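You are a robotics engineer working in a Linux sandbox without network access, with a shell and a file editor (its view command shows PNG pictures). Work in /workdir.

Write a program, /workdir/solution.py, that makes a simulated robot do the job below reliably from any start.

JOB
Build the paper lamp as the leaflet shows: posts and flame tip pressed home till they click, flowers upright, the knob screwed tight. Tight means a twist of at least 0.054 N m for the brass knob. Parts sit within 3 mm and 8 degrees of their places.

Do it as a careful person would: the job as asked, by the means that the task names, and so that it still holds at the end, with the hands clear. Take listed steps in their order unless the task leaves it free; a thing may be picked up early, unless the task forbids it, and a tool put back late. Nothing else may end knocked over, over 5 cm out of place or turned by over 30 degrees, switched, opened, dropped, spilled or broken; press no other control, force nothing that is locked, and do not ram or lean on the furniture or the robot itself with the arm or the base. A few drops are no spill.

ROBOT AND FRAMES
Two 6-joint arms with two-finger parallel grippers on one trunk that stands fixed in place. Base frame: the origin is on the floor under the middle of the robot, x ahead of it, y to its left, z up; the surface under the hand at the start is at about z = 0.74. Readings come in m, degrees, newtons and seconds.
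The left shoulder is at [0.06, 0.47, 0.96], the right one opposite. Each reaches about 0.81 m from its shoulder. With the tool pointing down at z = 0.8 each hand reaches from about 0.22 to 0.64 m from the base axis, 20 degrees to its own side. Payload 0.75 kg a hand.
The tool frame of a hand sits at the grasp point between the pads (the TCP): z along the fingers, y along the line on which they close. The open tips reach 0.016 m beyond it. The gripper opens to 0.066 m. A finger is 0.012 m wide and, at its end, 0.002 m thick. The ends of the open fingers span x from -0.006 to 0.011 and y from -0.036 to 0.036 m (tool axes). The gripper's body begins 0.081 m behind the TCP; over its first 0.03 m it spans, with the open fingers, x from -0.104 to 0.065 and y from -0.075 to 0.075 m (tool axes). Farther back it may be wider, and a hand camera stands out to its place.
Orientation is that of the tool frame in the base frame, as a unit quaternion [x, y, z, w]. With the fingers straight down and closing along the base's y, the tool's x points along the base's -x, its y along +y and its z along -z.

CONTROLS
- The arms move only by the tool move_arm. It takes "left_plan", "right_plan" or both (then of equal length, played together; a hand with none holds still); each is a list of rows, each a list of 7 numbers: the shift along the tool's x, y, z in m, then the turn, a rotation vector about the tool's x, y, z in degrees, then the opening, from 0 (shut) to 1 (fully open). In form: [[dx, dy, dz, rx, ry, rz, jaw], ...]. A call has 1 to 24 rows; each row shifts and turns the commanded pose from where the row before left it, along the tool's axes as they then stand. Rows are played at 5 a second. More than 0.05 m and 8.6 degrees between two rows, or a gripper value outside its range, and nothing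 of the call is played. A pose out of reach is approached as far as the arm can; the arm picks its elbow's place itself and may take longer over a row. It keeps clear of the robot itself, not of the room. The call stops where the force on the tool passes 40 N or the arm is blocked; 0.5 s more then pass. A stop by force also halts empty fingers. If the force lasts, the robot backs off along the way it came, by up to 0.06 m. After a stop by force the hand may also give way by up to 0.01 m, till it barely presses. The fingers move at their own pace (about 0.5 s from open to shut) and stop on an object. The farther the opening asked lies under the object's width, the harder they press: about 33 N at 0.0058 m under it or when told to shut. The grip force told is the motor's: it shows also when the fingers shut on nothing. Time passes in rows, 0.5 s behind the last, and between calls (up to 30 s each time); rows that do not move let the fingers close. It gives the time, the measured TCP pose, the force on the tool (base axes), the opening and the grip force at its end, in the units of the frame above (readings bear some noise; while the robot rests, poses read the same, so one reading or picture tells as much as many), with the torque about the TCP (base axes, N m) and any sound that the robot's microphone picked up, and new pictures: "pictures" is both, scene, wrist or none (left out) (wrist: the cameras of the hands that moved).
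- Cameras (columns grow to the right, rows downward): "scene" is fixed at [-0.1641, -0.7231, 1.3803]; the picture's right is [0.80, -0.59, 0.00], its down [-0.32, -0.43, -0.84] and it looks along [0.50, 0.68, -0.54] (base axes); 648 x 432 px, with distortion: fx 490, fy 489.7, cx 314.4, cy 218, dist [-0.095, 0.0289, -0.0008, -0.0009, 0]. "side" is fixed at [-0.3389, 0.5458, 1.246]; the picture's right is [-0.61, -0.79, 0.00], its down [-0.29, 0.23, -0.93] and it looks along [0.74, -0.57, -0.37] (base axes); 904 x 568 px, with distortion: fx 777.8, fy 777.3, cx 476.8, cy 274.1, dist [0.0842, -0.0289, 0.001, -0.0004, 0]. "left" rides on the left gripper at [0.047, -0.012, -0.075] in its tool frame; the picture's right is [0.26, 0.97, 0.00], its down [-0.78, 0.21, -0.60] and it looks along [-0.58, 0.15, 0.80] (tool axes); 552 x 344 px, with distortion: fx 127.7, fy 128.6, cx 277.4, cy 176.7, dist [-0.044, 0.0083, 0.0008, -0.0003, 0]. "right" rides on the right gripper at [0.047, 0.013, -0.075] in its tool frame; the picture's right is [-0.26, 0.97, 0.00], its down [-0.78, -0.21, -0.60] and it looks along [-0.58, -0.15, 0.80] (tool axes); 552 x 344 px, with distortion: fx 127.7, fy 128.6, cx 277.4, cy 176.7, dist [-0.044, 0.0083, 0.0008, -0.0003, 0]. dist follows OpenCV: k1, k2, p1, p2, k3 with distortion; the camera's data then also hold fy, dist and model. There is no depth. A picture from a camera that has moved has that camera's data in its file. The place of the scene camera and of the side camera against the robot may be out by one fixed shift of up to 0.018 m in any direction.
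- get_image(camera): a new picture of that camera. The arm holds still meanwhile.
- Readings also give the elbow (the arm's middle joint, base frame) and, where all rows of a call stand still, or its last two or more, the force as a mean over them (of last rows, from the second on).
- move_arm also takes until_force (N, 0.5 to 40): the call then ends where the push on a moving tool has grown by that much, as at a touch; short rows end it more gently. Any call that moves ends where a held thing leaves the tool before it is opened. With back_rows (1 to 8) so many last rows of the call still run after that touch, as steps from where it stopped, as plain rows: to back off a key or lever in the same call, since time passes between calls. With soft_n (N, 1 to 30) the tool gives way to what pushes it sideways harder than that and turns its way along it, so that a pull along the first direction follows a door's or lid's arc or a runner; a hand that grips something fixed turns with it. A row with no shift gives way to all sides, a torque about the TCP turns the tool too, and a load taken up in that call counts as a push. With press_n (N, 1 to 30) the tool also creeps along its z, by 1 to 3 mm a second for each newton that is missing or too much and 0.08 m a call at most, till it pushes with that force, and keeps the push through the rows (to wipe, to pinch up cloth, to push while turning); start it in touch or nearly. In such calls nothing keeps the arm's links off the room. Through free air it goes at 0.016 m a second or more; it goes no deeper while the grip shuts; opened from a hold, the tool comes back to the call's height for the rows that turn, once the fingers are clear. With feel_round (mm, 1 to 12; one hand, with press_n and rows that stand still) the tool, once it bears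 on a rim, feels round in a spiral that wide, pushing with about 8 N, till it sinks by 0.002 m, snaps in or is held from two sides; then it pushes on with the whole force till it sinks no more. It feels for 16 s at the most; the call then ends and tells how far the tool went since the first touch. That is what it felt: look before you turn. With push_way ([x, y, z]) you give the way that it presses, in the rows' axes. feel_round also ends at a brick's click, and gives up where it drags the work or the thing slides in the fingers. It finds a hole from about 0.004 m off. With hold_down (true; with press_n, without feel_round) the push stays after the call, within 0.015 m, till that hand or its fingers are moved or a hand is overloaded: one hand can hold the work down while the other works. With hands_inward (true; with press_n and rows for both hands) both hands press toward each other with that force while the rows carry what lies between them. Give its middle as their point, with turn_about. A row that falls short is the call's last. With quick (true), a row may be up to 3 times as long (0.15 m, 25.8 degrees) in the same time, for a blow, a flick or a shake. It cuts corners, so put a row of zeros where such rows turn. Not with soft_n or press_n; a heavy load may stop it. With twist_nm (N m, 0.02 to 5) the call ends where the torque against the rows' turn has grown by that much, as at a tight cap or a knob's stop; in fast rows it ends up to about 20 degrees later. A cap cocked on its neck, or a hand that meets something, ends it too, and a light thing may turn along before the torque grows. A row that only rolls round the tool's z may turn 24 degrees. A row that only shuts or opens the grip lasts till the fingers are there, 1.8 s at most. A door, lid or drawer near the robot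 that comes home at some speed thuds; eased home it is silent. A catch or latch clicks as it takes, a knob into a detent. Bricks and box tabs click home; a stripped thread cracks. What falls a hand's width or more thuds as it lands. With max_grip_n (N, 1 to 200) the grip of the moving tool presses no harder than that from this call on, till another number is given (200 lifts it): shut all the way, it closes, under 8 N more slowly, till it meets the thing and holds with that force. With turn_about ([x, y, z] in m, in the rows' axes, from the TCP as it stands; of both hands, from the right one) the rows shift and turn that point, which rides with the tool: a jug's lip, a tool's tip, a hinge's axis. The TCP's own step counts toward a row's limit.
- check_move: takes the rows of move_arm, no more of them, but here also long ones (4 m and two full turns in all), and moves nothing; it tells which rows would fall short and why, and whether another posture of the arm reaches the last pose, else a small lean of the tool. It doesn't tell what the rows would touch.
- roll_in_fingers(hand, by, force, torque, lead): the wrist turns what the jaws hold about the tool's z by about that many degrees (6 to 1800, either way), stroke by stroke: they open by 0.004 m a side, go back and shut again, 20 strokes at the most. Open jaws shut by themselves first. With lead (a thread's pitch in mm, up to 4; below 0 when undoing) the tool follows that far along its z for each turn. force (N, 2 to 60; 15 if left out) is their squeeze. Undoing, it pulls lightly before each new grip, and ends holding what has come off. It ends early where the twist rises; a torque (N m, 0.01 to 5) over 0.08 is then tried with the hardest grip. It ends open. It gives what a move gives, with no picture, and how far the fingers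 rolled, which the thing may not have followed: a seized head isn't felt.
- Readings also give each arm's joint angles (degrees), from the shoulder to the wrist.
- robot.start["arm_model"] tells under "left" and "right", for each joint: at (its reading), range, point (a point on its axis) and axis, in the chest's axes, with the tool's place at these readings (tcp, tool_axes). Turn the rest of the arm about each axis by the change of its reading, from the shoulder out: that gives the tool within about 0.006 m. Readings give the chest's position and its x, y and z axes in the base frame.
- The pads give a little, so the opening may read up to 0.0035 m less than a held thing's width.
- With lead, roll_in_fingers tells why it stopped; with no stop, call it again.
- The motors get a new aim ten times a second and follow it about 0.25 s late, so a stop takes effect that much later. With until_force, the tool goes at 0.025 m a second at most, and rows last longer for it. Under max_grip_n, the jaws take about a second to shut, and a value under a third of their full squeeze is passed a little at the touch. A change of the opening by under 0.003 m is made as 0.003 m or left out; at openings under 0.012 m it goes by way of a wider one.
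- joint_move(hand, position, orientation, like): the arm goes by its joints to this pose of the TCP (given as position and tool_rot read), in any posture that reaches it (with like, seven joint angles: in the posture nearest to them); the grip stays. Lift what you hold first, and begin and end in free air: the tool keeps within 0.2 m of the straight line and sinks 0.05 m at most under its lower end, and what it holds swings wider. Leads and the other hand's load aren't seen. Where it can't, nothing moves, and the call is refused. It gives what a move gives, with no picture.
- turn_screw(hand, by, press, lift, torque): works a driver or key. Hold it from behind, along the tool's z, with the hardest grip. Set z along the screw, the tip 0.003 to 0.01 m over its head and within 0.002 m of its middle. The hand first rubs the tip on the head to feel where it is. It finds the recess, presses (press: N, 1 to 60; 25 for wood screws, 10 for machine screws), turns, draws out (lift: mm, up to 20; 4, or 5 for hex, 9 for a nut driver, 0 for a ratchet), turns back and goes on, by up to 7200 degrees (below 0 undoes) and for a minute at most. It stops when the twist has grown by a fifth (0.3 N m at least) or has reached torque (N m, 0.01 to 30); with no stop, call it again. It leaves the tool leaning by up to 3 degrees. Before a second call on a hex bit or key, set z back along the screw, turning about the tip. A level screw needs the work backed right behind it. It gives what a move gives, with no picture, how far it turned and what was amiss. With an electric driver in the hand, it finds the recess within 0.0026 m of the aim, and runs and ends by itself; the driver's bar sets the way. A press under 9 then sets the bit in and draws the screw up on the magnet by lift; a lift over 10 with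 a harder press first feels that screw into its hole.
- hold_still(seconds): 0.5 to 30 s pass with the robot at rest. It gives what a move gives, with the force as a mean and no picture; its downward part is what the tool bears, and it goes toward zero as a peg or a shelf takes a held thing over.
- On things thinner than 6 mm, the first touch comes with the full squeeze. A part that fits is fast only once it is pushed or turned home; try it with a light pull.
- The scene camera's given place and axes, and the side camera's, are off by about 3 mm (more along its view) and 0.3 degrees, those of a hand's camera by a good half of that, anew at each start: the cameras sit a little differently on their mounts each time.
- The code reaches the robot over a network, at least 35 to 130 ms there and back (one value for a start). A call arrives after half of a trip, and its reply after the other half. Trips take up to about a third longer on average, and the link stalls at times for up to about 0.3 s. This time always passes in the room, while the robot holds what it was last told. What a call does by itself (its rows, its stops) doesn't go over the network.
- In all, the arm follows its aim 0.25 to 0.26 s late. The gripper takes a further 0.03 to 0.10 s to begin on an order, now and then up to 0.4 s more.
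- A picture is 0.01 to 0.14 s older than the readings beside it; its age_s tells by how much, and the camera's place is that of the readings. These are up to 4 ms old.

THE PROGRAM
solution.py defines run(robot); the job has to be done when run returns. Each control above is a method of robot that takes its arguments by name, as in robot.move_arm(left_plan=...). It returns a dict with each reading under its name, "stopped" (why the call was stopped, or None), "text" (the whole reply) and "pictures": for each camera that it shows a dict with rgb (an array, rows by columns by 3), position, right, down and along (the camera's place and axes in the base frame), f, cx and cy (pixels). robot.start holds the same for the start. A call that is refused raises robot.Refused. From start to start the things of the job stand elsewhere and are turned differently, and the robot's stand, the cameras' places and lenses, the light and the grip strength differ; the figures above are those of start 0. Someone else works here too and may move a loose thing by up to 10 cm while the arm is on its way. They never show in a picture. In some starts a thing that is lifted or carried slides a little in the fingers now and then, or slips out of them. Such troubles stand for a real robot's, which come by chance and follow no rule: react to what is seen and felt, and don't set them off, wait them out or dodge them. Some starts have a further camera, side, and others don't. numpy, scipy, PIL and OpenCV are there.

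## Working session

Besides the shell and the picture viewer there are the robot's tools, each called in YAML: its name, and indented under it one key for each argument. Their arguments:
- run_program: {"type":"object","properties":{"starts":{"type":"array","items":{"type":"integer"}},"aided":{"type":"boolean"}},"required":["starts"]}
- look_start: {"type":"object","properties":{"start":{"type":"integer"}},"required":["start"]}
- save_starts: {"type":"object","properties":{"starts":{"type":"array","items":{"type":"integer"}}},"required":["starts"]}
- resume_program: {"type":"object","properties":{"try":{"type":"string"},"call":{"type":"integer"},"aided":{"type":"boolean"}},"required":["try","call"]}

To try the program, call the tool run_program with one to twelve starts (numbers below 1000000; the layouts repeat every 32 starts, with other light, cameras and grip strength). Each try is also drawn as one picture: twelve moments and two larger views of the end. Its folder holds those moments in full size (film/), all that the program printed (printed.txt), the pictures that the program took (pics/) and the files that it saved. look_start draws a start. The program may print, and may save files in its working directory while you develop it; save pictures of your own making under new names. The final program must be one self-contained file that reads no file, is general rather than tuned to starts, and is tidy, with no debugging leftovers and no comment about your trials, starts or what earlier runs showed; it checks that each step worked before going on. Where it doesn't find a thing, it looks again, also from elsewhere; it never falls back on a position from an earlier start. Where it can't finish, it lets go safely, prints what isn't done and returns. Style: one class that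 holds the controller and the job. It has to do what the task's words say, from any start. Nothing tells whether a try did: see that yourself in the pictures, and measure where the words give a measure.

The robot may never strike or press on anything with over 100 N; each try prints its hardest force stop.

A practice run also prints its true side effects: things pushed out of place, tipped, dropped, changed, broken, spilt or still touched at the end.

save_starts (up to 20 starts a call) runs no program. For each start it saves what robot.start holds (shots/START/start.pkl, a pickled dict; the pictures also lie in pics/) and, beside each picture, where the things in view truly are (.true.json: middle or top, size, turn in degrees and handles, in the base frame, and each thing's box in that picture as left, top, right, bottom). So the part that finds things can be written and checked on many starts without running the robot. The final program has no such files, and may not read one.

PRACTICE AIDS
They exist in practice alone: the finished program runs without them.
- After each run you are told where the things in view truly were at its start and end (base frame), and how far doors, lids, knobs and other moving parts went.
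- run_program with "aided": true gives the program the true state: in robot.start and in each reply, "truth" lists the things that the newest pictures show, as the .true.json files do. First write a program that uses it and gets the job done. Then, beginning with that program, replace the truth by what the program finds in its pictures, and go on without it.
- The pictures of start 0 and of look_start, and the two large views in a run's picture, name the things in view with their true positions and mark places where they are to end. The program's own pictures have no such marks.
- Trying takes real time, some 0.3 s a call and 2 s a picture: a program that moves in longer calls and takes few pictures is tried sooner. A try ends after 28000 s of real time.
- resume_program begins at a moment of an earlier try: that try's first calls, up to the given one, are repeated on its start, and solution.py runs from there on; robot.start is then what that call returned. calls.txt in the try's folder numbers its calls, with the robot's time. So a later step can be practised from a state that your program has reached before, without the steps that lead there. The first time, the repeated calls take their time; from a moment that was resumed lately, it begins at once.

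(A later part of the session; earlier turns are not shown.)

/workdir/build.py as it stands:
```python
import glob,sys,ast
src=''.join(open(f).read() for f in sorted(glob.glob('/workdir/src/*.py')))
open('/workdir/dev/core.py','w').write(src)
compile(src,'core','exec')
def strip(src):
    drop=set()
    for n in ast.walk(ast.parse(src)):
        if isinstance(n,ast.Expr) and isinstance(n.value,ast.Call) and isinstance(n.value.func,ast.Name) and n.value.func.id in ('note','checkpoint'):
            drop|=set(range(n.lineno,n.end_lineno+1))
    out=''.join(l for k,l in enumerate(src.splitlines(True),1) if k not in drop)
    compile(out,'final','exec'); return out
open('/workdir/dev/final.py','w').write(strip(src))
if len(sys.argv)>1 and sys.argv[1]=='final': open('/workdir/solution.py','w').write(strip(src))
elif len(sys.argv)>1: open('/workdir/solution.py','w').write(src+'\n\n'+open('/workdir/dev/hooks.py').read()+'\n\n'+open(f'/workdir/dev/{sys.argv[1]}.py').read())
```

```bash
cd /workdir && python3 build.py final && wc -l solution.py && sed -n 1,420p solution.py
```

```text
2318 solution.py
"""Builds the paper lamp of the leaflet with two soft-jointed arms.

The hand cameras find their true poses on the grid of the craft board, which
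calibrates the arms. Parts are found by fitting edge models to the pictures.
Each part is put in by the arm that reaches its seat best; the other arm hands
it over where that is needed, and watches the long parts go in.
"""
import contextlib
import functools
import itertools
from types import SimpleNamespace as Record

import cv2
import numpy as np
from scipy.spatial import ConvexHull
from scipy.spatial.distance import cdist
from scipy.spatial.transform import Rotation

rad, deg, norm = np.radians, np.degrees, np.linalg.norm
X, Y, Z = np.eye(3)

# The arms (m, rad, N m / rad).
SHOULDER = {"left": np.array([0.06, 0.47, 0.96]), "right": np.array([0.06, -0.47, 0.96])}
MIRROR = {"left": -1.0, "right": 1.0}
UPPER_ARM, FOREARM, HAND = 0.30585, 0.3, 0.1997
ELBOW_BEND = np.arctan2(0.05955, 0.3)
JOINT_LOW = rad([-170, -100, 22, -170, -100, -170])
JOINT_HIGH = rad([170, 68, 170, 170, 120, 170])
STIFFNESS = np.array([43.0, 265.0, 227.0, 78.0, 37.0, 10.4])
LINK_WEIGHTS = 9.81 * np.array([0.8, 0.85, 0.9])
SAG = rad([0.0, -0.138, -0.108, -0.556, -0.357, 0.0])
DEAD_BAND = rad([0.146, 0.177, 0.43, 0.176, 0.207, 0.184])
BAND_GROWTH = rad([0.0, 0.086, 0.0, 0.1, 0.04, 0.0])
FULL_OPENING = 0.066
PADS = np.array([0.004, 0.0, 0.011])  # where the fingers bear on a part, in the tool frame
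MODEL_SCATTER = np.diag(np.r_[[0.0006] * 3, rad([0.15] * 3)] ** 2)

# A finger, from its inner tip's plane outward: two convex bodies and its outline as the hand camera sees it.
FINGER_BODIES = [1e-3 * np.array(corners) for corners in (
    [(x, y, 16) for x in (-0.6, 9.3) for y in (0, 1.6)]
    + [(20.4, 21, -35), (23, 5, -40), (-23.7, 6.3, -50), (-20, 6, -59), (-22, 25, -59), (24, 25, -59)],
    [(x, y, z) for x, z in ((22, -42), (28.5, -47.5), (31, -54), (20, -82), (-20, -82), (-20, -58)) for y in (5.5, 26)])]
FINGER_OUTLINE = 1e-3 * np.array([[(-2.4, 0.5, 10.7), (-22.5, 6.0, -46.7)], [(2, 0, 16), (7, 0, 16)],
                                  [(9.6, 2.2, 14.5), (14.3, 10.3, -7)]])

# The board's frame has the base frame's axes and heights; its origin is under the lamp base's place on the mat.
DESK_Z, MAT_Z, GRID = 0.74, 0.748, 0.02
MAT_MIDDLE, MAT_HALF = np.array([-0.035, 0.0]), np.array([0.12, 0.44])
DESK_EDGE = -0.19
BLOOM = 0.3  # how far, in pixels, bright areas may spread over their edges
SURVEY = {"right": [(-0.07, -0.1), (-0.06, -0.3), (-0.03, -0.4), (-0.02, -0.15), (-0.1, 0.0)],
          "left": [(-0.1, 0.15), (-0.1, 0.33), (0.0, 0.36), (-0.1, 0.2), (-0.1, 0.03)]}


# Poses are 4 x 4 matrices; a twist is a shift and a rotation vector.

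def pose(position=(0, 0, 0), rotation=np.eye(3)):
    out = np.eye(4)
    out[:3, :3], out[:3, 3] = rotation, position
    return out


def inverse(a):
    return pose(-a[:3, :3].T @ a[:3, 3], a[:3, :3].T)


def apply(a, points):
    return np.asarray(points, float) @ a[:3, :3].T + a[:3, 3]


def turn(vector):
    angle = norm(vector)
    if angle < 1e-12:
        return np.eye(3)
    x, y, z = np.asarray(vector) / angle
    k = np.array([[0, -z, y], [z, 0, -x], [-y, x, 0]])
    return np.eye(3) + np.sin(angle) * k + (1 - np.cos(angle)) * k @ k


def unit(v):
    return v / norm(v, axis=-1, keepdims=True)


def wrap(angle, period=2 * np.pi):
    return (angle + period / 2) % period - period / 2


def twisted(a, twist):
    """The pose shifted, and turned about its own origin, in base axes."""
    return pose(a[:3, 3] + twist[:3], turn(twist[3:]) @ a[:3, :3])


def twist_between(a, b):
    return np.r_[b[:3, 3] - a[:3, 3], Rotation.from_matrix(b[:3, :3] @ a[:3, :3].T).as_rotvec()]


def shifted(a, shift):
    return pose(a[:3, 3] + shift, a[:3, :3])


def heading(a):
    return np.arctan2(a[1, 0], a[0, 0])


def tool_pose(position, azimuth=0.0, tilt=0.0):
    """Fingers down, then tilted toward the azimuth (degrees); the camera trails."""
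    return pose(position, turn(Z * rad(azimuth)) @ turn(-Y * rad(tilt)) @ np.diag([-1.0, 1.0, -1.0]))


def chain(side, q):
    """The tool's pose, the joints' axes and a point on each axis."""
    s, shoulder = MIRROR[side], SHOULDER[side]
    waist = turn(Z * s * q[0])
    elbow = shoulder + waist @ turn(Y * (q[1] + ELBOW_BEND))[:, 2] * UPPER_ARM
    fore = waist @ turn(Y * (q[1] + q[2]))
    wrist = elbow + fore[:, 2] * FOREARM
    rolled = fore @ turn(Z * s * q[3])
    tool = rolled @ turn(Y * q[4]) @ turn(Z * s * q[5])
    axes = np.array([s * Z, waist[:, 1], waist[:, 1], s * fore[:, 2], rolled[:, 1], s * tool[:, 2]])
    return pose(wrist + tool[:, 2] * HAND, tool), axes, np.array([shoulder, shoulder, elbow, wrist, wrist, wrist])


def jacobian(side, q, point=None):
    tool, axes, origins = chain(side, q)
    point = tool[:3, 3] if point is None else point
    return np.vstack([np.cross(axes, point - origins).T, axes.T])


def joints_for(side, tool):
    """The elbow-up joint angles for a tool pose, or None where it is out of reach."""
    s = MIRROR[side]
    wrist = tool[:3, 3] - tool[:3, 2] * HAND - SHOULDER[side]
    reach = norm(wrist)
    if not 0.1 < reach < UPPER_ARM + FOREARM - 1e-4:
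        return None
    azimuth, slope = np.arctan2(wrist[1], wrist[0]), np.arctan2(norm(wrist[:2]), wrist[2])
    upper = slope - np.arccos((UPPER_ARM ** 2 + reach ** 2 - FOREARM ** 2) / (2 * UPPER_ARM * reach))
    fore = slope + np.arccos((FOREARM ** 2 + reach ** 2 - UPPER_ARM ** 2) / (2 * FOREARM * reach))
    m = (turn(Z * azimuth) @ turn(Y * fore)).T @ tool[:3, :3]
    return np.array([s * azimuth, upper - ELBOW_BEND, fore - upper + ELBOW_BEND, s * np.arctan2(m[1, 2], m[0, 2]),
                     np.arccos(np.clip(m[2, 2], -1, 1)), s * np.arctan2(m[2, 1], -m[2, 0])])


def joints_near(side, q, tool, trust):
    """Joint angles q, refined by a reading of the tool's pose that has this trust per m and per rad."""
    weight = np.repeat(trust, 3)
    for _ in range(2):
        slope, miss = jacobian(side, q) * weight[:, None], twist_between(chain(side, q)[0], tool) * weight
        q = q + np.linalg.solve(slope.T @ slope + np.eye(6) * 1e6, slope.T @ miss)
    return q


def dead_band(side, q):
    """The middle and the half width of the lead that each joint needs; both grow with the weight it bears."""
    tool, axes, origins = chain(side, q)
    centres = [(origins[0] + origins[2]) / 2, (origins[2] + origins[3]) / 2, origins[3] + 0.09 * tool[:3, 2]]
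    load = np.zeros(6)
    for centre, weight, count in zip(centres, LINK_WEIGHTS, (2, 4, 6)):
        load[:count] += (axes * np.cross(centre - origins, -Z * weight)).sum(1)[:count]
    return SAG * load, DEAD_BAND + BAND_GROWTH * np.abs(load)


@functools.lru_cache(None)
def hand_spheres(opening):
    """Rows of centre and radius that fill the hand, in its tool frame, with a margin that grows toward the wrist."""
    along = np.linspace(0, 1, 13)[:, None] ** 1.7
    finger = np.vstack([np.array([tip, 1.2, 14.8, 1.4]) * (1 - along) + np.array([root, 15.5, -55, 10.5]) * along
                        for tip, root in ((0.6, -13), (8.1, 21))] + [(-8, 16, -72, 13), (8, 16, -72, 13)])
    finger[:, 1] += 500 * opening
    body = [np.linspace((x, -64, -90, 14), (x, 64, -90, 14), 9) for x in (-9, 13)]
    body += [[(54, y, -82, 17), (40, y, -98, 14), (-88, y, -118, 24), (-60, y, -118, 24)] for y in (-10, 10)]
    body.append(np.linspace((0, 0, -122, 34), (0, 0, -200, 38), 4))
    balls = 1e-3 * np.vstack([finger, finger * [1, -1, 1, 1], *body])
    balls[:, 3] += 0.04 * (0.015 - balls[:, 2])
    return balls


# A view is a picture with its lens and the camera's pose.

def make_view(picture):
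    u, _, vt = np.linalg.svd(np.c_[picture["right"], picture["down"], picture["along"]])
    rgb = np.asarray(picture["rgb"], np.float32)
    return Record(rgb=rgb, soft=cv2.GaussianBlur(rgb, (0, 0), 0.6) + 14, pose=pose(picture["position"], u @ vt),
                  focal=np.array([picture["f"], picture.get("fy", picture["f"])]),
                  centre=np.array([picture["cx"], picture["cy"]]), lens=np.array(picture.get("dist", [0.0] * 5), float),
                  size=np.array(rgb.shape[1::-1]), free=np.ones(rgb.shape[:2], np.float32), blockers=[],
                  grey=np.full(3, 128.0))


def distort(lens, xy):
    k1, k2, p1, p2, k3 = lens
    x, y = xy[..., 0], xy[..., 1]
    r = x * x + y * y
    gain = 1 + r * (k1 + r * (k2 + r * k3))
    return np.stack([x * gain + 2 * p1 * x * y + p2 * (r + 2 * x * x),
                     y * gain + 2 * p2 * x * y + p1 * (r + 2 * y * y)], -1)


def project(view, points, camera=None):
    local = apply(inverse(view.pose if camera is None else camera), points)
    xy = local[..., :2] / np.maximum(local[..., 2:], 1e-4)
    limit = 1.25 * norm(view.size / 2 / view.focal)
    xy = xy * np.minimum(1, limit / np.maximum(norm(xy, axis=-1, keepdims=True), 1e-9))
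    return distort(view.lens, xy) * view.focal + view.centre


def rays(view, pixels):
    """Unit rays in the camera's axes."""
    goal = (np.asarray(pixels, float) - view.centre) / view.focal
    xy = goal.copy()
    for _ in range(16):
        xy += 0.6 * (goal - distort(view.lens, xy))
    return unit(np.concatenate([xy, np.ones_like(xy[..., :1])], -1))


def at_height(camera, directions, height):
    world = directions @ camera[:3, :3].T
    return camera[:3, 3] + world * (height - camera[2, 3]) / np.minimum(world[..., 2:], -1e-3)


def sample(image, pixels, border=cv2.BORDER_REPLICATE):
    flat = np.asarray(pixels, np.float32).reshape(-1, 2)
    grid = np.pad(flat, ((0, -len(flat) % 512 + 512), (0, 0))).reshape(-1, 512, 2)
    out = cv2.remap(image, grid[..., 0], grid[..., 1], cv2.INTER_LINEAR, borderMode=border)
    return out.reshape(-1, *image.shape[2:])[:len(flat)].reshape(*np.shape(pixels)[:-1], *image.shape[2:])


def in_sight(view, pixels):
    return sample(view.free, pixels, cv2.BORDER_CONSTANT) > 0.99


def past_fingers(view, eye, opening):
    """The mask of the pixels that a hand's own fingers leave free; eye is the camera in the tool frame."""
    pixels = np.stack(np.meshgrid(*(np.arange(0.5, size, 2) for size in view.size)), -1)
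    ways = (rays(view, pixels) @ eye[:3, :3].T).astype(np.float32)
    free = ways[..., 2] > 0.03
    for corners, side in itertools.product(FINGER_BODIES, (-1, 1)):
        planes = ConvexHull((corners + Y * opening / 2) * [1, side, 1]).equations
        rate = ways @ planes[:, :3].T.astype(np.float32)
        reach = (0.0007 - planes[:, 3] - planes[:, :3] @ eye[:3, 3]) / np.where(rate == 0, 1e-9, rate)
        free &= np.where(rate < 0, reach, 0).max(-1) > np.where(rate > 0, reach, 1).min(-1)
    return cv2.resize(free.astype(np.float32), tuple(view.size))


def grid_marks(view):
    """Points on thin pale lines: their rays, the normals of the lines' planes, a pixel's angle."""
    smooth = cv2.GaussianBlur(np.log(view.rgb.mean(2) + 12), (0, 0), 1.1)
    gx, gy, xx, yy, xy = (cv2.Sobel(smooth, cv2.CV_32F, a, b) / c
                          for a, b, c in ((1, 0, 8), (0, 1, 8), (2, 0, 4), (0, 2, 4), (1, 1, 4)))
    mean, spread = (xx + yy) / 2, np.hypot((xx - yy) / 2, xy)
    crest = mean - spread
    colour = cv2.GaussianBlur(view.rgb, (0, 0), 1.5)
    found = (crest < -0.004) & (np.abs(mean + spread) < -0.45 * crest) & (colour.mean(2) > 35)
    found &= (np.ptp(colour, axis=2) < 0.25 * (colour.max(2) + 8)) & (view.free > 0.99)
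    found[:3] = found[-3:] = found[:, :3] = found[:, -3:] = False
    row, column = np.nonzero(found)
    skew, stretch = (cv2.GaussianBlur(a * (crest < 0), (0, 0), 1.5)[found] for a in (xy, xx - yy))
    angle = 0.5 * np.arctan2(-2 * skew, -stretch)
    across = np.c_[np.cos(angle), np.sin(angle)]
    step = across * (-(np.c_[gx[found], gy[found]] * across).sum(1) / crest[found])[:, None]
    near = (np.abs(step) < 0.6).all(1)
    pixels, across = (np.c_[column, row] + step)[near], across[near]
    ray = rays(view, pixels)
    normal = unit(np.cross(ray, rays(view, pixels + across[:, ::-1] * [1, -1])))
    return Record(ray=ray, normal=normal, pixel=np.abs((rays(view, pixels + across) * normal).sum(1)))


def over_mat(marks, camera, margin):
    place = at_height(camera, marks.ray, MAT_Z)[:, :2] - MAT_MIDDLE
    return (np.abs(place) < MAT_HALF + margin).all(1) & (marks.ray @ camera[2, :3] < -0.2)


def grid_guesses(marks, camera, pivot, span):
    """Camera poses, turned about the pivot by up to span degrees, in which the marks repeat like the grid."""
    normal, ray = marks.normal @ camera[:3, :3].T, marks.ray @ camera[:3, :3].T
    use = over_mat(marks, camera, 0.03) & (np.abs(normal[:, :2]).min(1) < 0.25) & (ray[:, 2] < -0.45)
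    use = np.nonzero(use)[0][::max(1, use.sum() // 1200)]
    if len(use) < 30:
        return []
    family = np.abs(normal[use, 0]) < np.abs(normal[use, 1])
    steps = rad(np.linspace(-span, span, 2 * int(np.ceil(span / 1.6)) + 1))
    tries = np.array(list(itertools.product(steps, repeat=3)))
    turns = Rotation.from_rotvec(tries[norm(tries, axis=1) <= 1.15 * rad(span)]).as_matrix()
    places = pivot + turns @ (camera[:3, 3] - pivot)
    turned = np.einsum("gij,nj->gni", turns, ray[use])
    bins, extent, spectra = 2048, 12.0, []
    for axis in (0, 1):
        part = turned[:, family == axis]
        index = np.round(part[..., axis] / -part[..., 2] / extent * bins).astype(int) % bins
        counts = np.bincount((index + bins * np.arange(len(turns))[:, None]).ravel(), minlength=bins * len(turns))
        spectra.append(np.fft.rfft(counts.reshape(-1, bins), axis=1)[:, :400])
    heights = MAT_Z + np.arange(400) / extent * GRID
    score = (np.abs(spectra[0]) + np.abs(spectra[1])) * (np.abs(heights - places[:, 2:]) < 0.002 * span + 0.004)
    guesses = []
    for g in np.argsort(-score.max(1))[:3]:
        k = score[g].argmax()
        place = MAT_MIDDLE + np.angle([spectra[0][g, k], spectra[1][g, k]]) / (2 * np.pi) * GRID
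        place = places[g, :2] + wrap(place - places[g, :2], GRID)
        guesses.append(pose([*place, heights[k]], turns[g] @ camera[:3, :3]))
    return guesses


def fit_grid(marks, camera, prior=None, scales=(2.5, 1.5, 1.0, 0.7, 0.5, 0.4, 0.4)):
    """Refines a camera pose on the grid; prior is a pose and its information matrix."""
    mean, weight = prior or (camera, np.diag([1e2] * 3 + [1.0] * 3))
    for scale in scales:
        normal = marks.normal @ camera[:3, :3].T
        use = over_mat(marks, camera, -0.006) & (np.abs(normal[:, :2]).min(1) < 0.12)
        axis = (np.abs(normal[use, 0]) < np.abs(normal[use, 1])).astype(int)
        each, eye = np.arange(len(axis)), camera[:3, 3]
        ray, point = marks.ray[use] @ camera[:3, :3].T, at_height(camera, marks.ray[use], MAT_Z)
        to_line = np.zeros((len(axis), 3))
        to_line[each, axis] = point[each, axis] - wrap(point[each, axis] - MAT_MIDDLE[axis], GRID) - eye[axis]
        to_line[:, 2] = MAT_Z - eye[2]
        plane = np.cross(np.eye(3)[1 - axis], unit(to_line)) / marks.pixel[use, None]
        error, slope = (plane * ray).sum(1), np.c_[plane / norm(point - eye, axis=1)[:, None], np.cross(ray, plane)]
        resolved = GRID * np.abs(slope[each, axis]) > 3.5
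        trust = 0.5 * resolved / (1 + (error / scale) ** 2) ** 2
        information = slope.T @ (slope * trust[:, None])
        pull = weight @ twist_between(camera, mean) - slope.T @ (trust * error)
        camera = twisted(camera, np.linalg.solve(information + weight, pull))
    hits = (np.abs(error) < 0.7) & resolved
    return Record(pose=camera, hits=int(hits.sum()), share=hits.sum() / max(resolved.sum(), 1), points=point[hits],
                  information=information)


# A shape is a set of blocks (boxes or upright cylinders) less its holes, with its edges.

def box(x, y, z, at=(0, 0)):
    return Record(low=np.array([x[0] + at[0], y[0] + at[1], z[0]]), round=False,
                  high=np.array([x[1] + at[0], y[1] + at[1], z[1]]))


def prism(width, z, at=(0, 0)):
    return box((-width / 2, width / 2), (-width / 2, width / 2), z, at)


def cylinder(width, z):
    block = prism(width, z)
    block.round = True
    return block


def contains(blocks, points):
    inside = np.zeros(points.shape[:-1], bool)
    for block in blocks:
        within = ((points > block.low) & (points < block.high)).all(-1)
        inside |= within & (norm(points[..., :2], axis=-1) < block.high[0]) if block.round else within
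    return inside


def make_shape(solids, holes=(), profile=(), gap=0.002, warm=True):
    """Edges are the boxes' creases, and the outline of a (radius, height) profile turned about z."""
    points, tangents = [np.zeros((0, 3))], [np.zeros((0, 3))]
    boxes = [b for b in (*solids, *holes) if not b.round]
    for axis in range(3):
        a, b = (axis + 1) % 3, (axis + 2) % 3
        corners = itertools.product(*({c for block in boxes for c in (block.low[k], block.high[k])} for k in (a, b)))
        cuts = sorted({c for block in boxes for c in (block.low[axis], block.high[axis])})
        counts = [(p, q, max(1, round((q - p) / gap))) for p, q in zip(cuts, cuts[1:]) if q - p > 0.4 * gap]
        along = np.array([p + (q - p) * (i + 0.5) / n for p, q, n in counts for i in range(n)])
        for corner in corners:
            line = np.zeros((len(along), 3))
            line[:, axis], line[:, [a, b]] = along, corner
            around = line[:, None] + 1e-5 * np.array(
                [i * np.eye(3)[a] + j * np.eye(3)[b] for i in (-1, 1) for j in (-1, 1)])
            filled = contains([s for s in solids if not s.round], around) & ~contains(holes, around)
            points.append(line[filled.sum(1) % 2 == 1])
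            tangents.append(np.tile(np.eye(3)[axis], (len(points[-1]), 1)))
    profile = np.array(profile, float).reshape(-1, 2)
    steps = unit(np.diff(profile, axis=0))
    for (radius, height), before, after in zip(profile[1:], steps, steps[1:]):
        if before @ after < 0.6:
            angle = np.linspace(0, 2 * np.pi, int(2 * np.pi * radius / gap) + 4, endpoint=False)
            points.append(np.c_[radius * np.cos(angle), radius * np.sin(angle), np.full_like(angle, height)])
            tangents.append(np.c_[-np.sin(angle), np.cos(angle), 0 * angle])
    flanks = [(*(p + (q - p) * (i + 0.5) / n), *step) for p, q, step in zip(profile, profile[1:], steps)
              if abs(step[1]) > 0.1 for n in [max(1, round(norm(q - p) / gap))] for i in range(n)]
    low, high = np.min([s.low for s in solids], 0), np.max([s.high for s in solids], 0)
    skin = [(r * np.cos(a), r * np.sin(a), h) for r, h in profile for a in rad(np.arange(0, 360, 30))]
    for block in (s for s in solids if not s.round):
        grid = np.array(list(itertools.product(*(np.linspace(p, q, int((q - p) / 0.02) + 2)
                                                 for p, q in zip(block.low, block.high)))))
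        skin += list(grid[((grid == block.low) | (grid == block.high)).any(1)])
    return Record(solids=list(solids), holes=list(holes), points=np.vstack(points), tangents=np.vstack(tangents),
                  flanks=np.array(flanks).reshape(-1, 4), low=low, high=high, middle=(low + high) / 2, warm=warm,
                  skin=np.array(skin))


def outline(shape, eye):
    """Edge points and their directions as seen from the eye, all in the shape's frame."""
    radius, height, outward, upward = shape.flanks.T
    cosine = (radius - outward / upward * (height - eye[2])) / max(norm(eye[:2]), 1e-6)
    radius, height, outward, upward, cosine = (np.tile(a[np.abs(cosine) < 1], 2)
                                               for a in (radius, height, outward, upward, cosine))
    angle = np.arctan2(eye[1], eye[0]) + np.arccos(cosine) * np.repeat([1, -1], len(cosine) // 2)
    c, s = np.cos(angle), np.sin(angle)
    return (np.vstack([shape.points, np.c_[radius * c, radius * s, height]]),
            np.vstack([shape.tangents, np.c_[outward * c, outward * s, upward]]))


def passage(block, eye, steps, grow):
    """Where the lines eye + t * step enter and leave a block."""
    steps = np.where(np.abs(steps) < 1e-9, 1e-9, steps)
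    near, far = (block.low - grow - eye) / steps, (block.high + grow - eye) / steps
    enter, leave = np.minimum(near, far).max(1), np.maximum(near, far).min(1)
    if block.round:
        a, b = (steps[:, :2] ** 2).sum(1), steps[:, :2] @ eye[:2]
        root = np.sqrt(np.maximum(b * b - a * (eye[:2] @ eye[:2] - (block.high[0] + grow) ** 2), 0))
        enter, leave = np.maximum(enter, (-b - root) / a), np.minimum(leave, (-b + root) / a)
    return enter, leave


def hidden(shape, eye, points, grow=-2e-5):
    """Which points the shape hides from the eye."""
    steps = points - eye
    out = np.zeros(len(points), bool)
    enter, leave = passage(Record(low=shape.low, high=shape.high, round=False), eye, steps, grow)
    some = np.nonzero(np.maximum(enter, 0) < np.minimum(leave, 1))[0]
    if len(some):
```

```bash
cd /workdir && sed -n 420,880p solution.py
```

```text
    if len(some):
        holes = [passage(hole, eye, steps[some], -grow) for hole in shape.holes]
        for solid in shape.solids:
            enter, leave = passage(solid, eye, steps[some], grow)
            enter, leave = np.maximum(enter, 0), np.minimum(leave, 1)
            blocked = enter < leave
            for first, last in holes:
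                blocked &= (first > enter) | (last < leave)
            out[some] |= blocked
    return out


def distance(shape, points):
    """How far points lie outside a shape's solids."""
    nearest = np.inf
    for block in shape.solids:
        local = points - (block.low + block.high) / 2
        over = np.abs(local) - (block.high - block.low) / 2
        if block.round:
            over = np.stack([norm(local[..., :2], axis=-1) - block.high[0], over[..., 2]], -1)
        nearest = np.minimum(nearest, norm(np.maximum(over, 0), axis=-1) + np.minimum(over.max(-1), 0))
    return nearest


def unblocked(view, points, things):
    """Which points are in the picture and behind none of the things."""
    seen = in_sight(view, project(view, points))
    for thing in things:
        local = inverse(thing.pose)
        seen &= ~hidden(thing.shape, apply(local, view.pose[:3, 3]), apply(local, points), thing.grow)
    return seen


def visible_edges(view, group):
    """The edge points of a group of things that a view shows: places, directions, whether on warm wood."""
    names = [thing.name for thing in group]
    others, found = [thing for thing in view.blockers if thing.name not in names], []
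    for thing in group:
        eye = apply(inverse(thing.pose), view.pose[:3, 3])
        points, tangents = outline(thing.shape, eye)
        seen = ~hidden(thing.shape, eye, points)
        points, tangents = apply(thing.pose, points[seen]), tangents[seen] @ thing.pose[:3, :3].T
        seen = unblocked(view, points, others + [other for other in group if other is not thing])
        found.append((points[seen], tangents[seen], np.full(seen.sum(), thing.shape.warm)))
    return [np.concatenate(column) for column in zip(*found)]


def edge_profiles(view, points, tangents, warm, pivot, reach):
    """For each edge point: how a twist about the pivot moves it, and the picture's edge strength across it."""
    pixels = project(view, points)
    gain = np.stack([(project(view, points + 1e-5 * axis) - pixels) / 1e-5 for axis in np.eye(3)], -1)
    along = np.einsum("nij,nj->ni", gain, tangents)
    length = np.maximum(norm(along, axis=1), 1e-9)
    along /= length[:, None]
    across = along[:, ::-1] * [1, -1]
    shift = np.einsum("ni,nij->nj", across, gain)
    line = pixels[:, None] + across[:, None] * np.arange(-reach - 1.5, reach + 1.6, 0.5)[:, None]
    colour = sum(sample(view.soft, line + k * along[:, None]) for k in (-1, 0, 1)) / 3
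    slope = (colour[:, 4:-2] - colour[:, 2:-4]) * 2 / (colour[:, 6:] + colour[:, :-6])
    grey = slope.mean(-1)
    strength = np.sqrt(grey ** 2 + 1.5 * ((slope - grey[..., None]) ** 2).sum(-1))
    warmth = np.log(colour[..., 0] / colour[..., 2] * view.grey[2] / view.grey[0])
    gate = np.where(warm[:, None], np.clip((np.maximum(warmth[:, 6:], warmth[:, :-6]) - 0.1) / 0.12, 0.1, 1), 1)
    gate = gate * in_sight(view, line[:, 3:-3])
    return Record(slope=np.c_[shift, np.cross(points - pivot, shift)], strength=strength, sign=np.sign(grey),
                  step=norm(colour[:, 4:-2] - colour[:, 2:-4], axis=-1), score=gate * strength / (strength + 0.06),
                  weight=np.minimum(length * 0.001, 1))


def edge_evidence(view, camera, group):
    """How many more edges a view shows right on a group's outlines than beside them, for a pose of the camera."""
    view = Record(**{**vars(view), "pose": camera})
    points, tangents, warm = visible_edges(view, group)
    if len(points) < 8:
        return 0.0
    edges = edge_profiles(view, points, tangents, np.zeros_like(warm), np.zeros(3), 4)
    middle = edges.score.shape[1] // 2
    return edges.weight @ (edges.score[:, middle - 1:middle + 2].mean(1) - edges.score.mean(1))


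def nearest_edges(edges, width):
    """The offset in pixels of the likeliest edge on each profile, its score, and its brighter side."""
    s = edges.step
    offsets = (np.arange(s.shape[1]) - s.shape[1] // 2) * 0.5
    merit = (edges.score * np.sqrt(edges.strength) * np.exp(-0.5 * (offsets / width) ** 2))[:, 1:-1]
    merit = merit * (s[:, 1:-1] >= s[:, :-2]) * (s[:, 1:-1] > s[:, 2:])
    each, k = np.arange(len(s)), merit.argmax(1) + 1
    left, middle, right = s[each, k - 1], s[each, k], s[each, k + 1]
    fine = np.clip(0.25 * (left - right) / np.minimum(left - 2 * middle + right, -1e-9), -0.25, 0.25)
    return offsets[k] + fine, edges.score[each, k] * (merit.max(1) > 0), edges.sign[each, k]


def best_shift(edges, slope):
    """A random search, from coarse to fine, for the amounts that lay the profiles' middles on edges."""
    every = max(1, len(slope) // 400)
    score = (edges.score * edges.weight[:, None])[::every].astype(np.float32)
    slope, rng, size = slope[::every].astype(np.float32), np.random.default_rng(0), slope.shape[1]
    tries, spread = np.vstack([np.zeros(size), rng.normal(size=(2000, size))]), 1.0
    for blur in (3.0, 2.0, 1.2, 0.8, 0.5):
        table = cv2.GaussianBlur(score, (15, 1), blur)
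        table -= table.mean(1, keepdims=True)
        index = np.clip(2 * tries.astype(np.float32) @ slope.T + table.shape[1] / 2, 0, table.shape[1] - 1)
        merit = table[np.arange(len(table)), index.astype(int)].mean(1) - 0.002 * (tries ** 2).sum(1)
        best, spread = tries[np.argsort(-merit)[:30]], spread * 0.55
        noise = rng.normal(size=(750, size)) * spread * rng.uniform(0.1, 1, (750, 1))
        tries = np.vstack([best, np.repeat(best, 25, 0) + noise])
    return best[0]


def fit_edges(views, group, freedom, pivot=None):
    """Fits a rigid group of things to the views; the columns of freedom are the twists it may be off by."""
    pivot = group[0].pose[:3, 3] if pivot is None else pivot

    def motion(amount):
        return twisted(pose(pivot), freedom @ amount) @ pose(-pivot)

    def gather(amount, reach):
        moved = [copy_at(thing, motion(amount) @ thing.pose) for thing in group]
        edges = [vars(edge_profiles(view, *visible_edges(view, moved), pivot, reach)) for view in views]
        edges = Record(**{key: np.concatenate([each[key] for each in edges]) for key in edges[0]})
        return edges, edges.slope @ freedom

    amount = np.zeros(freedom.shape[1])
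    failed = Record(motion=np.eye(4), pose=group[0].pose, quality=0.0, count=0)
    edges, slope = gather(amount, 1)
    if len(slope) < 8:
        return failed
    reach = min(np.ceil(2.5 * np.percentile(norm(slope, axis=1), 90)) + 2, 24)
    amount = best_shift(*gather(amount, reach))
    for width, scale in ((1.5, 1.0), (1.0, 0.6), (0.8, 0.45)):
        edges, slope = gather(amount, 3)
        if len(slope) < 8:
            return failed
        offset, score, brighter = nearest_edges(edges, width)
        slope = np.c_[slope, BLOOM * brighter]
        step = np.zeros(slope.shape[1])
        for _ in range(4):
            trust = 2 * edges.weight * score ** 2 / (1 + ((offset - slope @ step) / scale) ** 2) ** 2
            information = slope.T @ (slope * trust[:, None]) + np.eye(len(step))
            step = np.linalg.solve(information, slope.T @ (trust * offset) - np.r_[amount, 0])
        amount = amount + step[:-1]
    matched = (np.abs(offset - slope @ step) < 0.8) & (score > 0.25)
    return Record(motion=motion(amount), pose=motion(amount) @ group[0].pose,
                  quality=float(edges.weight @ matched / edges.weight.sum()), count=int(matched.sum()))


def leeway(shift, tilt, spin, axes=np.eye(3)):
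    """Twists along and about the given axes: shifts in m, tilts (about x and y) and spin (about z) in degrees."""
    sizes = np.r_[np.broadcast_to(shift, 3), rad(np.broadcast_to(tilt, 2)), rad(spin)]
    return (np.kron(np.eye(2), axes) * sizes)[:, sizes > 0]


def make_thing(name, shape, place=None, grow=-2e-5):
    return Record(name=name, shape=shape, pose=place, grow=grow, sure=False, clicked=False)


def copy_at(thing, place):
    return make_thing(thing.name, thing.shape, place, thing.grow)


# The parts. Each has its origin in the middle of its underside and z up.

def turned(profile, warm=True):
    """A shape turned from a (radius, height) profile."""
    solids = [cylinder(2 * min(a[0], b[0]) + abs(a[0] - b[0]) * 0.5 - 2e-4, (a[1], b[1]))
              for a, b in zip(profile, profile[1:]) if b[1] > a[1]]
    return make_shape(solids, [], profile, 0.0015, warm)


CORNERS = [(0.05 * i, 0.05 * j) for i in (-1, 1) for j in (-1, 1)]
BASE_TOP, SOCKET_DEPTH, POST_TOP, GROOVE = 0.022, 0.013, 0.145, 0.0024
BASE = make_shape([prism(0.1316, (0, 0.0218)), cylinder(0.0492, (0, 0.0284))],
                  [prism(0.0169, (BASE_TOP - SOCKET_DEPTH, 0.03), at) for at in CORNERS]
                  + [cylinder(0.0395, (0.0218, 0.03))],
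                  [(0.03, 0.022), (0.0248, 0.022), (0.0248, 0.0285), (0.0195, 0.0285), (0.0195, 0.022), (0, 0.022)])
POST = make_shape([prism(0.016, (0, POST_TOP)), cylinder(0.0078, (0, 0.154))],
                  [box(*pair, (0.0123, 0.146)) for side in ((0.0046, 0.009), (-0.009, -0.0046))
                   for pair in ((side, (-GROOVE, GROOVE)), ((-GROOVE, GROOVE), side))],
                  [(0.004, POST_TOP), (0.004, 0.154), (0.003, 0.155), (0, 0.155)])
PANE = make_shape([box((-0.045, 0.045), (-0.002, 0.002), (0, 0.13))],
                  [box((-0.0351, 0.0351), face, (0.007, 0.123)) for face in ((-0.003, -0.0019), (0.0019, 0.003))])
PANE_CORNERS = np.array([-0.045 * X, 0.045 * X])
LID = make_shape([prism(0.128, (0, 0.01)), cylinder(0.0058, (0, 0.02))],
                 [prism(0.0098, (-0.001, 0.011), at) for at in CORNERS]
                 + [prism(0.033, (-0.001, 0.011), 0.49 * np.array(at)) for at in CORNERS],
                 [(0.003, 0.01), (0.003, 0.02), (0, 0.02)])
CANDLE = turned([(0, 0), (0.019, 0), (0.019, 0.0414), (0.0034, 0.0414), (0.0034, 0.049), (0, 0.049)], warm=False)
FLAME = turned([(0.0034, 0.008), (0.0034, 0), (0.008, 0), (0.008, 0.0095), (0.0089, 0.015), (0.006, 0.025), (0.0005, 0.035),
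                (0, 0.035)])
KNOB = turned([(0, 0), (0.0086, 0), (0.0086, 0.012), (0.0138, 0.012), (0.0138, 0.0208), (0, 0.0208)])

# The board with its rack and rails, the room round it, and a hand as it blocks a view.
RACK = box((-0.04, 0.07), (0.115, 0.3), (MAT_Z, 0.776))
SLOTS = [pose([0.015, 0.135 + 0.048 * k, 0.75]) for k in range(4)]
BEDS = [pose([-0.125 + 0.048 * k, -0.1122, 0.766], turn(X * np.pi / 2)) for k in range(4)]
BOARD = make_shape([RACK] + [box((-0.15, 0.045), (y - 0.005, y + 0.005), (MAT_Z, 0.758)) for y in (-0.23, -0.15)])
ROOM = Record(solids=[box((DESK_EDGE, 0.6), (-0.9, 0.9), (0.6, DESK_Z)),
                      box(*np.c_[MAT_MIDDLE - MAT_HALF, MAT_MIDDLE + MAT_HALF], (0.6, MAT_Z)),
                      box((0.1, 0.6), (-0.9, 0.9), (0.6, 0.78)), box((0.17, 0.6), (-0.9, 0.9), (0.6, 0.9)),
                      box((0.12, 0.6), (-0.5, 0), (0.6, 0.86)), box((0.15, 0.6), (-0.5, 0), (0.6, 1.01)),
                      box((DESK_EDGE, 0.6), (0.47, 0.9), (0.6, 0.87)), box((DESK_EDGE, 0.6), (-0.9, -0.56), (0.6, 0.8)),
                      box((-0.12, 0.6), (-0.9, -0.68), (0.97, 1.3)), box((0.25, 0.6), (-0.9, 0.9), (0.6, 2))])
TRUNK = Record(solids=[box((-0.5, 0.178), (-0.62, 0.62), (0, 0.836))])
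PEDESTAL = Record(solids=[cylinder(0.31, (-0.3, -0.11)), cylinder(0.22, (-0.3, 0.04))])


def hand_shape(opening):
    blocks = [box((-0.02, 0.025), (-0.075, 0.075), (-0.1, -0.075)), box((-0.105, 0.068), (-0.024, 0.024), (-0.14, -0.068)),
              prism(0.075, (-0.5, -0.1))]
    for depth, side in itertools.product(np.arange(0.008, 0.095, 0.008), (-1, 1)):
        size = min(depth, 0.07)
        across = sorted(side * (opening / 2 + np.array([0.0, 0.002 + 0.35 * size])))
        blocks.append(box((-0.001 - 0.33 * size, 0.01 + 0.3 * size), across, (0.016 - depth, 0.024 - depth)))
    return Record(solids=blocks, holes=[], low=np.array([-0.105, -0.075, -0.5]), high=np.array([0.068, 0.075, 0.016]))


def finger_edges(opening):
    """The outline of both fingers, as a shape without a body."""
    lines = np.vstack([(FINGER_OUTLINE + Y * opening / 2) * [1, side, 1] for side in (-1, 1)])
    counts = np.ceil(norm(lines[:, 1] - lines[:, 0], axis=1) / 0.002).astype(int)
    return Record(points=np.vstack([np.linspace(*line, n) for line, n in zip(lines, counts)]),
                  tangents=np.repeat(unit(lines[:, 1] - lines[:, 0]), counts, 0), flanks=np.zeros((0, 4)),
                  solids=[], holes=[], low=np.zeros(3), high=np.zeros(3), warm=False)


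def board_likeness(view, shifts):
    """How well warm wood and grey mat in a view match the board's plan, for each shift of the camera."""
    points = np.array([(x, y, MAT_Z) for x in np.arange(-0.18, 0.1, 0.01) for y in np.arange(-0.455, 0.46, 0.014)])
    warm = (np.abs(points[:, :2] - MAT_MIDDLE) > MAT_HALF).any(1)
    points[warm, 2] = DESK_Z
    for block in (*BOARD.solids, prism(0.132, (0, MAT_Z + BASE_TOP))):
        on = ((points[:, :2] > block.low[:2]) & (points[:, :2] < block.high[:2])).all(1)
        points[on, 2], warm[on] = block.high[2], True
    pixels = project(view, points - np.asarray(shifts)[:, None])
    colour = sample(view.soft, pixels)
    weight = in_sight(view, pixels) * (colour.mean(-1) > 60) + 1e-6
    warmth = np.log(colour[..., 0] / colour[..., 2])
    a, b = (c - (c * weight).sum(1, keepdims=True) / weight.sum(1, keepdims=True) for c in (warmth, warm + 0 * warmth))
    return (a * b * weight).sum(1) / np.sqrt((a * a * weight).sum(1) * len(points) + 1e-9)


# Finding loose parts: colour tells where to try, edges tell which part it is and how it lies.

def rests(*leans):
    """The turns in which a part can lie, from pairs of a lean in degrees and a count of headings."""
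    return [turn(Z * 2 * np.pi * k / count) @ turn(Y * rad(lean)) for lean, count in leans for k in range(count)]


def looks(tint, steady, other=()):
    """A part's colour, the turns in which it may be put down, and the others in which it may be found."""
    return Record(tint=tint, steady=steady, rests=[*steady, *other])


LOOKS = {"candle": looks("pale", rests((0, 1)), rests((90, 8), (-18, 1))),
         "flame": looks("yellow", rests((86, 12)), rests((106, 12), (0, 1))),
         "knob": looks("yellow", rests((0, 1), (68, 8)), rests((180, 1))),
         "lid": looks("dark", rests((0, 48))[:12]),
         "base": looks("dark", rests((0, 48))[:12]),
         "pane": looks("wood", [], [turn(Z * rad(a)) @ turn(X * np.pi / 2) for a in range(0, 180, 10)]),
         "post": looks("dark", rests((90, 36)))}


def tint(view, points, kind):
    """How far, from 0 to 1, the picture at these points has a part's colour, and how far glare lets that be told."""
    colour = sample(view.soft, project(view, points))
    r, g, b = np.log(colour / view.grey).T
    red, yellow = r - g, g - b
    trust = np.where((colour.min(1) > 225) & (kind != "pale"), 0.1, 1.0)
    return np.clip({"yellow": (yellow - 1.3 * red - 0.1) / 0.15,
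                    "wood": (yellow - 0.05) / 0.15,
                    "dark": np.minimum((red - yellow) / 0.05, (red - 0.06) / 0.06),
                    "pale": (b + 0.2 - 3 * np.maximum(red - 0.1, 0) - 2 * np.maximum(yellow - 0.18, 0)
                             + 3 * np.clip(yellow - 0.02, 0, 0.08)) / 0.7}[kind], 0, 1), trust


def resting(shape, rotation, place):
    """The pose of a shape that lies on the mat or the desk with its middle over a place."""
    ground = MAT_Z if (np.abs(place - MAT_MIDDLE) < MAT_HALF).all() else DESK_Z
    middle = rotation @ shape.middle
    return pose([*(place - middle[:2]), ground - (shape.skin @ rotation[2]).min()], rotation)


def perch(shape, place, others):
    """How far a shape has to be raised from a place to lie on top of the others there."""
    points, heights = apply(place, np.vstack([shape.points[::3], shape.skin])), np.arange(0, 0.032, 0.002)
    gaps = np.min([distance(other.shape, apply(inverse(other.pose), points + heights[:, None, None] * Z)).min(1)
                   for other in others], 0)
    return heights[np.argmax(gaps > -0.001)]


def middle_of(thing):
    return apply(thing.pose, thing.shape.middle)


def kind_of(thing):
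    return thing.name.split()[0]


def is_large(thing):
    return norm(thing.shape.high - thing.shape.low) > 0.1


def others_in(view, thing):
    return [other for other in view.blockers if other.name != thing.name]


def contrast(views, thing):
    """By how much a thing's outline, where it is thought to be, holds more of its colour than the rim round it."""
    size, local, sums = norm(thing.shape.high - thing.shape.low) / 2 + 0.003, inverse(thing.pose), np.zeros((2, 2))
    disc = np.stack(np.meshgrid(*[np.linspace(-size, size, 30)] * 2), -1).reshape(-1, 2)
    for view in views:
        eye = view.pose[:3, 3]
        points = middle_of(thing) + disc @ np.linalg.svd([middle_of(thing) - eye])[2][1:]
        points = points[unblocked(view, points, others_in(view, thing))]
        inner, outer = (hidden(thing.shape, apply(local, eye), apply(local, 2 * points - eye), grow) for grow in (0, 0.004))
        colour, trust = tint(view, points, LOOKS[kind_of(thing)].tint)
        sums += [[colour[part] @ trust[part], trust[part].sum()] for part in (inner, outer & ~inner)]
    return (sums[:, 0] / (sums[:, 1] + 3)) @ [1, -1]


def right_way_round(views, post):
    """From -1 to 1, how much more pale wood the views show at a post's peg than at its foot."""
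    points, sums = apply(post.pose, np.outer([0.148, 0.152, 0.005, -0.005], Z)), np.zeros((2, 4))
    for view in views:
        seen = unblocked(view, points, others_in(view, post))
        sums += [seen * tint(view, points, "wood")[0] * (1 - tint(view, points, "dark")[0]), seen]
    pale = sums[0] / (sums[1] + 0.1)
    return pale[:2].max() - pale[2:].max()


def fit_part(views, thing, shift, lean):
    """An edge fit of a single part that may be off by this much (m, degrees), with its contrast."""
    spin = lean if kind_of(thing) in ("base", "lid", "post", "pane") else 0
    fit = fit_edges(views, [thing], leeway(shift, lean, spin, thing.pose[:3, :3]), middle_of(thing))
    fit.contrast = contrast(views, copy_at(thing, fit.pose))
    if kind_of(thing) == "post":
        fit.contrast *= 0.75 + 0.25 * right_way_round(views, copy_at(thing, fit.pose))
    return fit


def sightings(views, thing, count=4):
    """Fits of a part at the places where the views show most of its colour, best first."""
    look, shape, step = LOOKS[kind_of(thing)], thing.shape, 0.003
    cells = np.stack(np.meshgrid(np.arange(-0.21, 0.095, step), np.arange(-0.53, 0.47, step), indexing="ij"), -1)
    level = MAT_Z + 0.55 * (shape.high - shape.low).min()
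    points, total, known = np.c_[cells.reshape(-1, 2), np.full(cells.size // 2, level)], 0.0, 1e-9
    for view in views:
        way = view.pose[:3, 3] - points
        colour, trust = tint(view, points, look.tint)
        weight = trust * unblocked(view, points, others_in(view, thing)) * way[:, 2] ** 4 / norm(way, axis=1) ** 6
        total, known = total + weight * colour, known + weight
    plan, known = ((each.reshape(cells.shape[:2])).astype(np.float32) for each in (total / known, known > 0.3))
    reach = np.arange(-33, 34) * step
    patch = np.stack(np.meshgrid(reach, reach, [0.0], indexing="ij"), -1).reshape(-1, 3)
    answers = []
    for rotation in look.rests:
        local = inverse(resting(shape, rotation, np.zeros(2)))
        inner = hidden(shape, apply(local, Z * 9), apply(local, patch + Z * DESK_Z)).reshape(67, 67).astype(np.float32)
        outer = cv2.dilate(inner, cv2.getStructuringElement(cv2.MORPH_ELLIPSE, (7, 7))) - inner
        inside, around = (cv2.filter2D(plan * known, -1, mask, borderType=0)
                          / (cv2.filter2D(known, -1, mask, borderType=0) + 0.15 * mask.sum()) for mask in (inner, outer))
        answers.append((inside - around) * (cv2.filter2D(known, -1, inner, borderType=0) > 0.5 * inner.sum()))
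    answers, fits, first = np.array(answers), [], np.max(answers)
    for _ in range(count):
        best = answers.max()
        if best < (0.4 * first if fits else 0.06):
            break
        place = cells[np.unravel_index(answers.max(0).argmax(), plan.shape)]
        near = norm(cells - place, axis=-1) < 0.008
        nearest = sorted(views, key=lambda view: norm(view.pose[:3, 3] - [*place, level]) + (
            not unblocked(view, np.array([[*place, level]]), others_in(view, thing))[0]))[:3]
        for k in np.argsort(-answers[:, near].max(1))[:8]:
            if answers[k, near].max() > 0.75 * best:
                guess = resting(shape, look.rests[k], cells[near][answers[k, near].argmax()])
                lift = perch(shape, guess, others_in(nearest[0], thing)) if is_large(thing) else 0.0
                fits += [fit_part(nearest, copy_at(thing, shifted(guess, Z * height)), 0.0035, 9 if shape.high[2] > 0.02 else 3)
                         for height in sorted({0.0, lift / 2, lift})]
        answers[:, norm(cells - place, axis=-1) < 0.02] = 0
    return sorted(fits, key=lambda fit: -fit.quality * fit.contrast)


def fit_near(views, thing):
    """The pose in which close views show a part that is thought to lie about here, or None."""
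    lean = 2 if is_large(thing) else 8
    fit = fit_part(views, thing, 0.003, lean)
    if fit.quality * fit.contrast < 0.3 or fit.quality < 0.85:
        near = [each for each in sightings(views, thing, 2) if norm(apply(each.pose, thing.shape.middle) - middle_of(thing)) < 0.05]
        fit = max([fit, *near], key=lambda each: (each.quality + 0.05 * (each is fit)) * each.contrast)
    fit = fit_part(views, copy_at(thing, fit.pose), 0.002, lean)
    return fit.pose if fit.quality > 0.52 and fit.contrast > 0.2 else None


def cocked(angle):
    """How a pane sits in a slot of the rack when it leans by an angle on the slot's end."""
    side = np.sign(angle)
    return pose(X * (0.046 * side - 0.026 * np.tan(angle)), turn(Y * angle)) @ pose(-X * 0.045 * side)


def fit_standing(views, pane):
    """The pose in which close views show a pane on edge, or None; only its outline tells it from the wood round it."""
    guesses = [pane.pose] + [slot @ cocked(angle) for angle in rad(np.arange(-60, 61, 3))
                             for slot in SLOTS if abs(slot[1, 3] - pane.pose[1, 3]) < 0.02]
    fit = max((fit_part(views, copy_at(pane, guess), 0.002, 2) for guess in guesses), key=lambda each: each.quality)
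    fit = fit_part(views, copy_at(pane, fit.pose), 0.001, 1)
    return fit.pose if fit.quality > 0.6 else None


def play_of(thing):
    """The twists by which a part may lie off its known pose, and their pivot; a pane is kept by its slot."""
    if kind_of(thing) == "pane":
        return leeway((0.0015, 0.001, 0.0005), (1, 0.5), 0.5, thing.pose[:3, :3]), thing.pose[:3, 3]
    return leeway((0.003, 0.003, 0.0005), *((0.4, 2) if is_large(thing) else (1.5, 7))), middle_of(thing)


# How each part is handled. A hold is a tool pose in the part's frame, listed with how much it is disliked.

def hold(point, tilt, depth):
    """The fingers lean by tilt degrees toward the part's x and reach past the point by depth."""
    return tool_pose(point, 0, tilt) @ pose([-0.004, 0, depth - 0.016])


def handling(width, play, count, holds, lift=0.03, **seating):
    """A way to hold a part: its width there, the room for each open finger, how many turns of it are alike."""
    spins = [pose((0, 0, 0), turn(Z * 2 * np.pi * k / count)) for k in range(count)]
    return Record(width=width, opening=width + 2 * play, spins=spins, holds=holds, lift=lift, **seating)


# A part meets the rim of its seat at one height over its place, is inside at another, and is let go by a third.
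HANDLING = {
    "candle": handling(0.038, 0.009, 18, [(abs(t - 35) / 30, hold((0, 0, 0.027), t, 0.009)) for t in (0, 15, 30, 45, 60)],
                       rim=0.0065, inside=0.0035, rest=0.0, free=0.0, lean=4, lead=0.0012),
    "flame": handling(0.017, 0.0045, 24,
                      [(abs(abs(t) - 52) / 25 + 0.5 * (t < 0) + (depth < 0.003), hold((0, 0, 0.012), t, depth))
                       for depth, tilts in ((0.0045, (35, 50, 65, 78, 95, 120)), (0.0022, (60, 90)))
                       for t in (*tilts, *np.negative(tilts))],
                      rim=0.0085, inside=0.0072, rest=0.006, free=0.0),
    "post": handling(0.016, 0.006, 4, [(abs(t - 55) / 20, hold((0, 0, 0.07), t, 0.005)) for t in (45, 55, 65, 75, 90)],
                     rim=SOCKET_DEPTH, inside=SOCKET_DEPTH - 0.003, rest=0.003, free=0.0, lean=6, lead=0.0017, shown=0.06),
    "pane": handling(0.004, 0.007, 2,
                     [(abs(t - 25) / 20, hold((-0.015, 0, 0.118), t, 0.005)) for t in (22, 33, 45, 60)], 0.04,
                     rim=0.132, free=0.025, shown=0.142),
    "lid": handling(0.016, 0.005, 4, [(abs(t - 15) / 20, hold((-0.022, 0, 0.0065), t, 0.0046 - t / 25000)) for t in (0, 15, 30, 45)],
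                    rim=0.01, inside=0.007, rest=0.0, free=0.0, lean=0, lead=0.0),
    "knob": handling(0.028, 0.007, 18, [(abs(t) / 30 + 0.5 * (t < 0), hold((0, 0, 0.016), t, 0.007))
                                        for t in (0, 20, 35, 50, 65, 85, -20, -35, -50, -65, -85)],
                     rim=0.01, inside=0.0083, rest=0.007, free=0.0, lean=0, lead=0.0006)}
PRESSING = {
    "post": handling(0.008, 0.009, 4, [(t / 30, hold((0, 0, POST_TOP + 0.0045 + t / 13000), t, 0)) for t in range(0, 76, 15)]),
    "flame": handling(0.014, 0.006, 18, [(t / 30, hold((0, 0, 0.024), t, 0.003)) for t in range(0, 76, 15)])}
PASSING = {
    "post": handling(0.016, 0.006, 4, [(0, hold((0, 0, 0.12), 60, 0.005)), (0.5, hold((0, 0, 0.12), 80, 0.005))]),
    "pane": handling(0.004, 0.007, 2, [(0, hold((-0.031, 0, 0.123), 60, 0.005)), (1, hold((-0.039, 0, 0.11), 80, 0.005)),
                                       (4, hold((0, 0, 0.124), 45, 0.004))], 0.04)}
ENDWISE = {"flame": handling(0.035, 0.005, 36, [(1, pose(Z * 0.0175, turn(X * rad(a))) @ hold((0, 0, 0), 0, 0.004))
                                                for a in (-90, 90)])}
SEATS = {"candle": [pose(Z * BASE_TOP)],
         "flame": [pose(Z * (BASE_TOP + 0.0418))],
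         "post": [pose([*CORNERS[k], BASE_TOP - SOCKET_DEPTH]) for k in (0, 3, 2, 1)],
         "pane": [pose((0, 0, 0), turn(Z * rad(a))) @ pose([0, 0.05, BASE_TOP]) for a in (0, 270, 180, 90)],
         "lid": [pose(Z * 0.154)],
         "knob": [pose(Z * 0.164)]}
```

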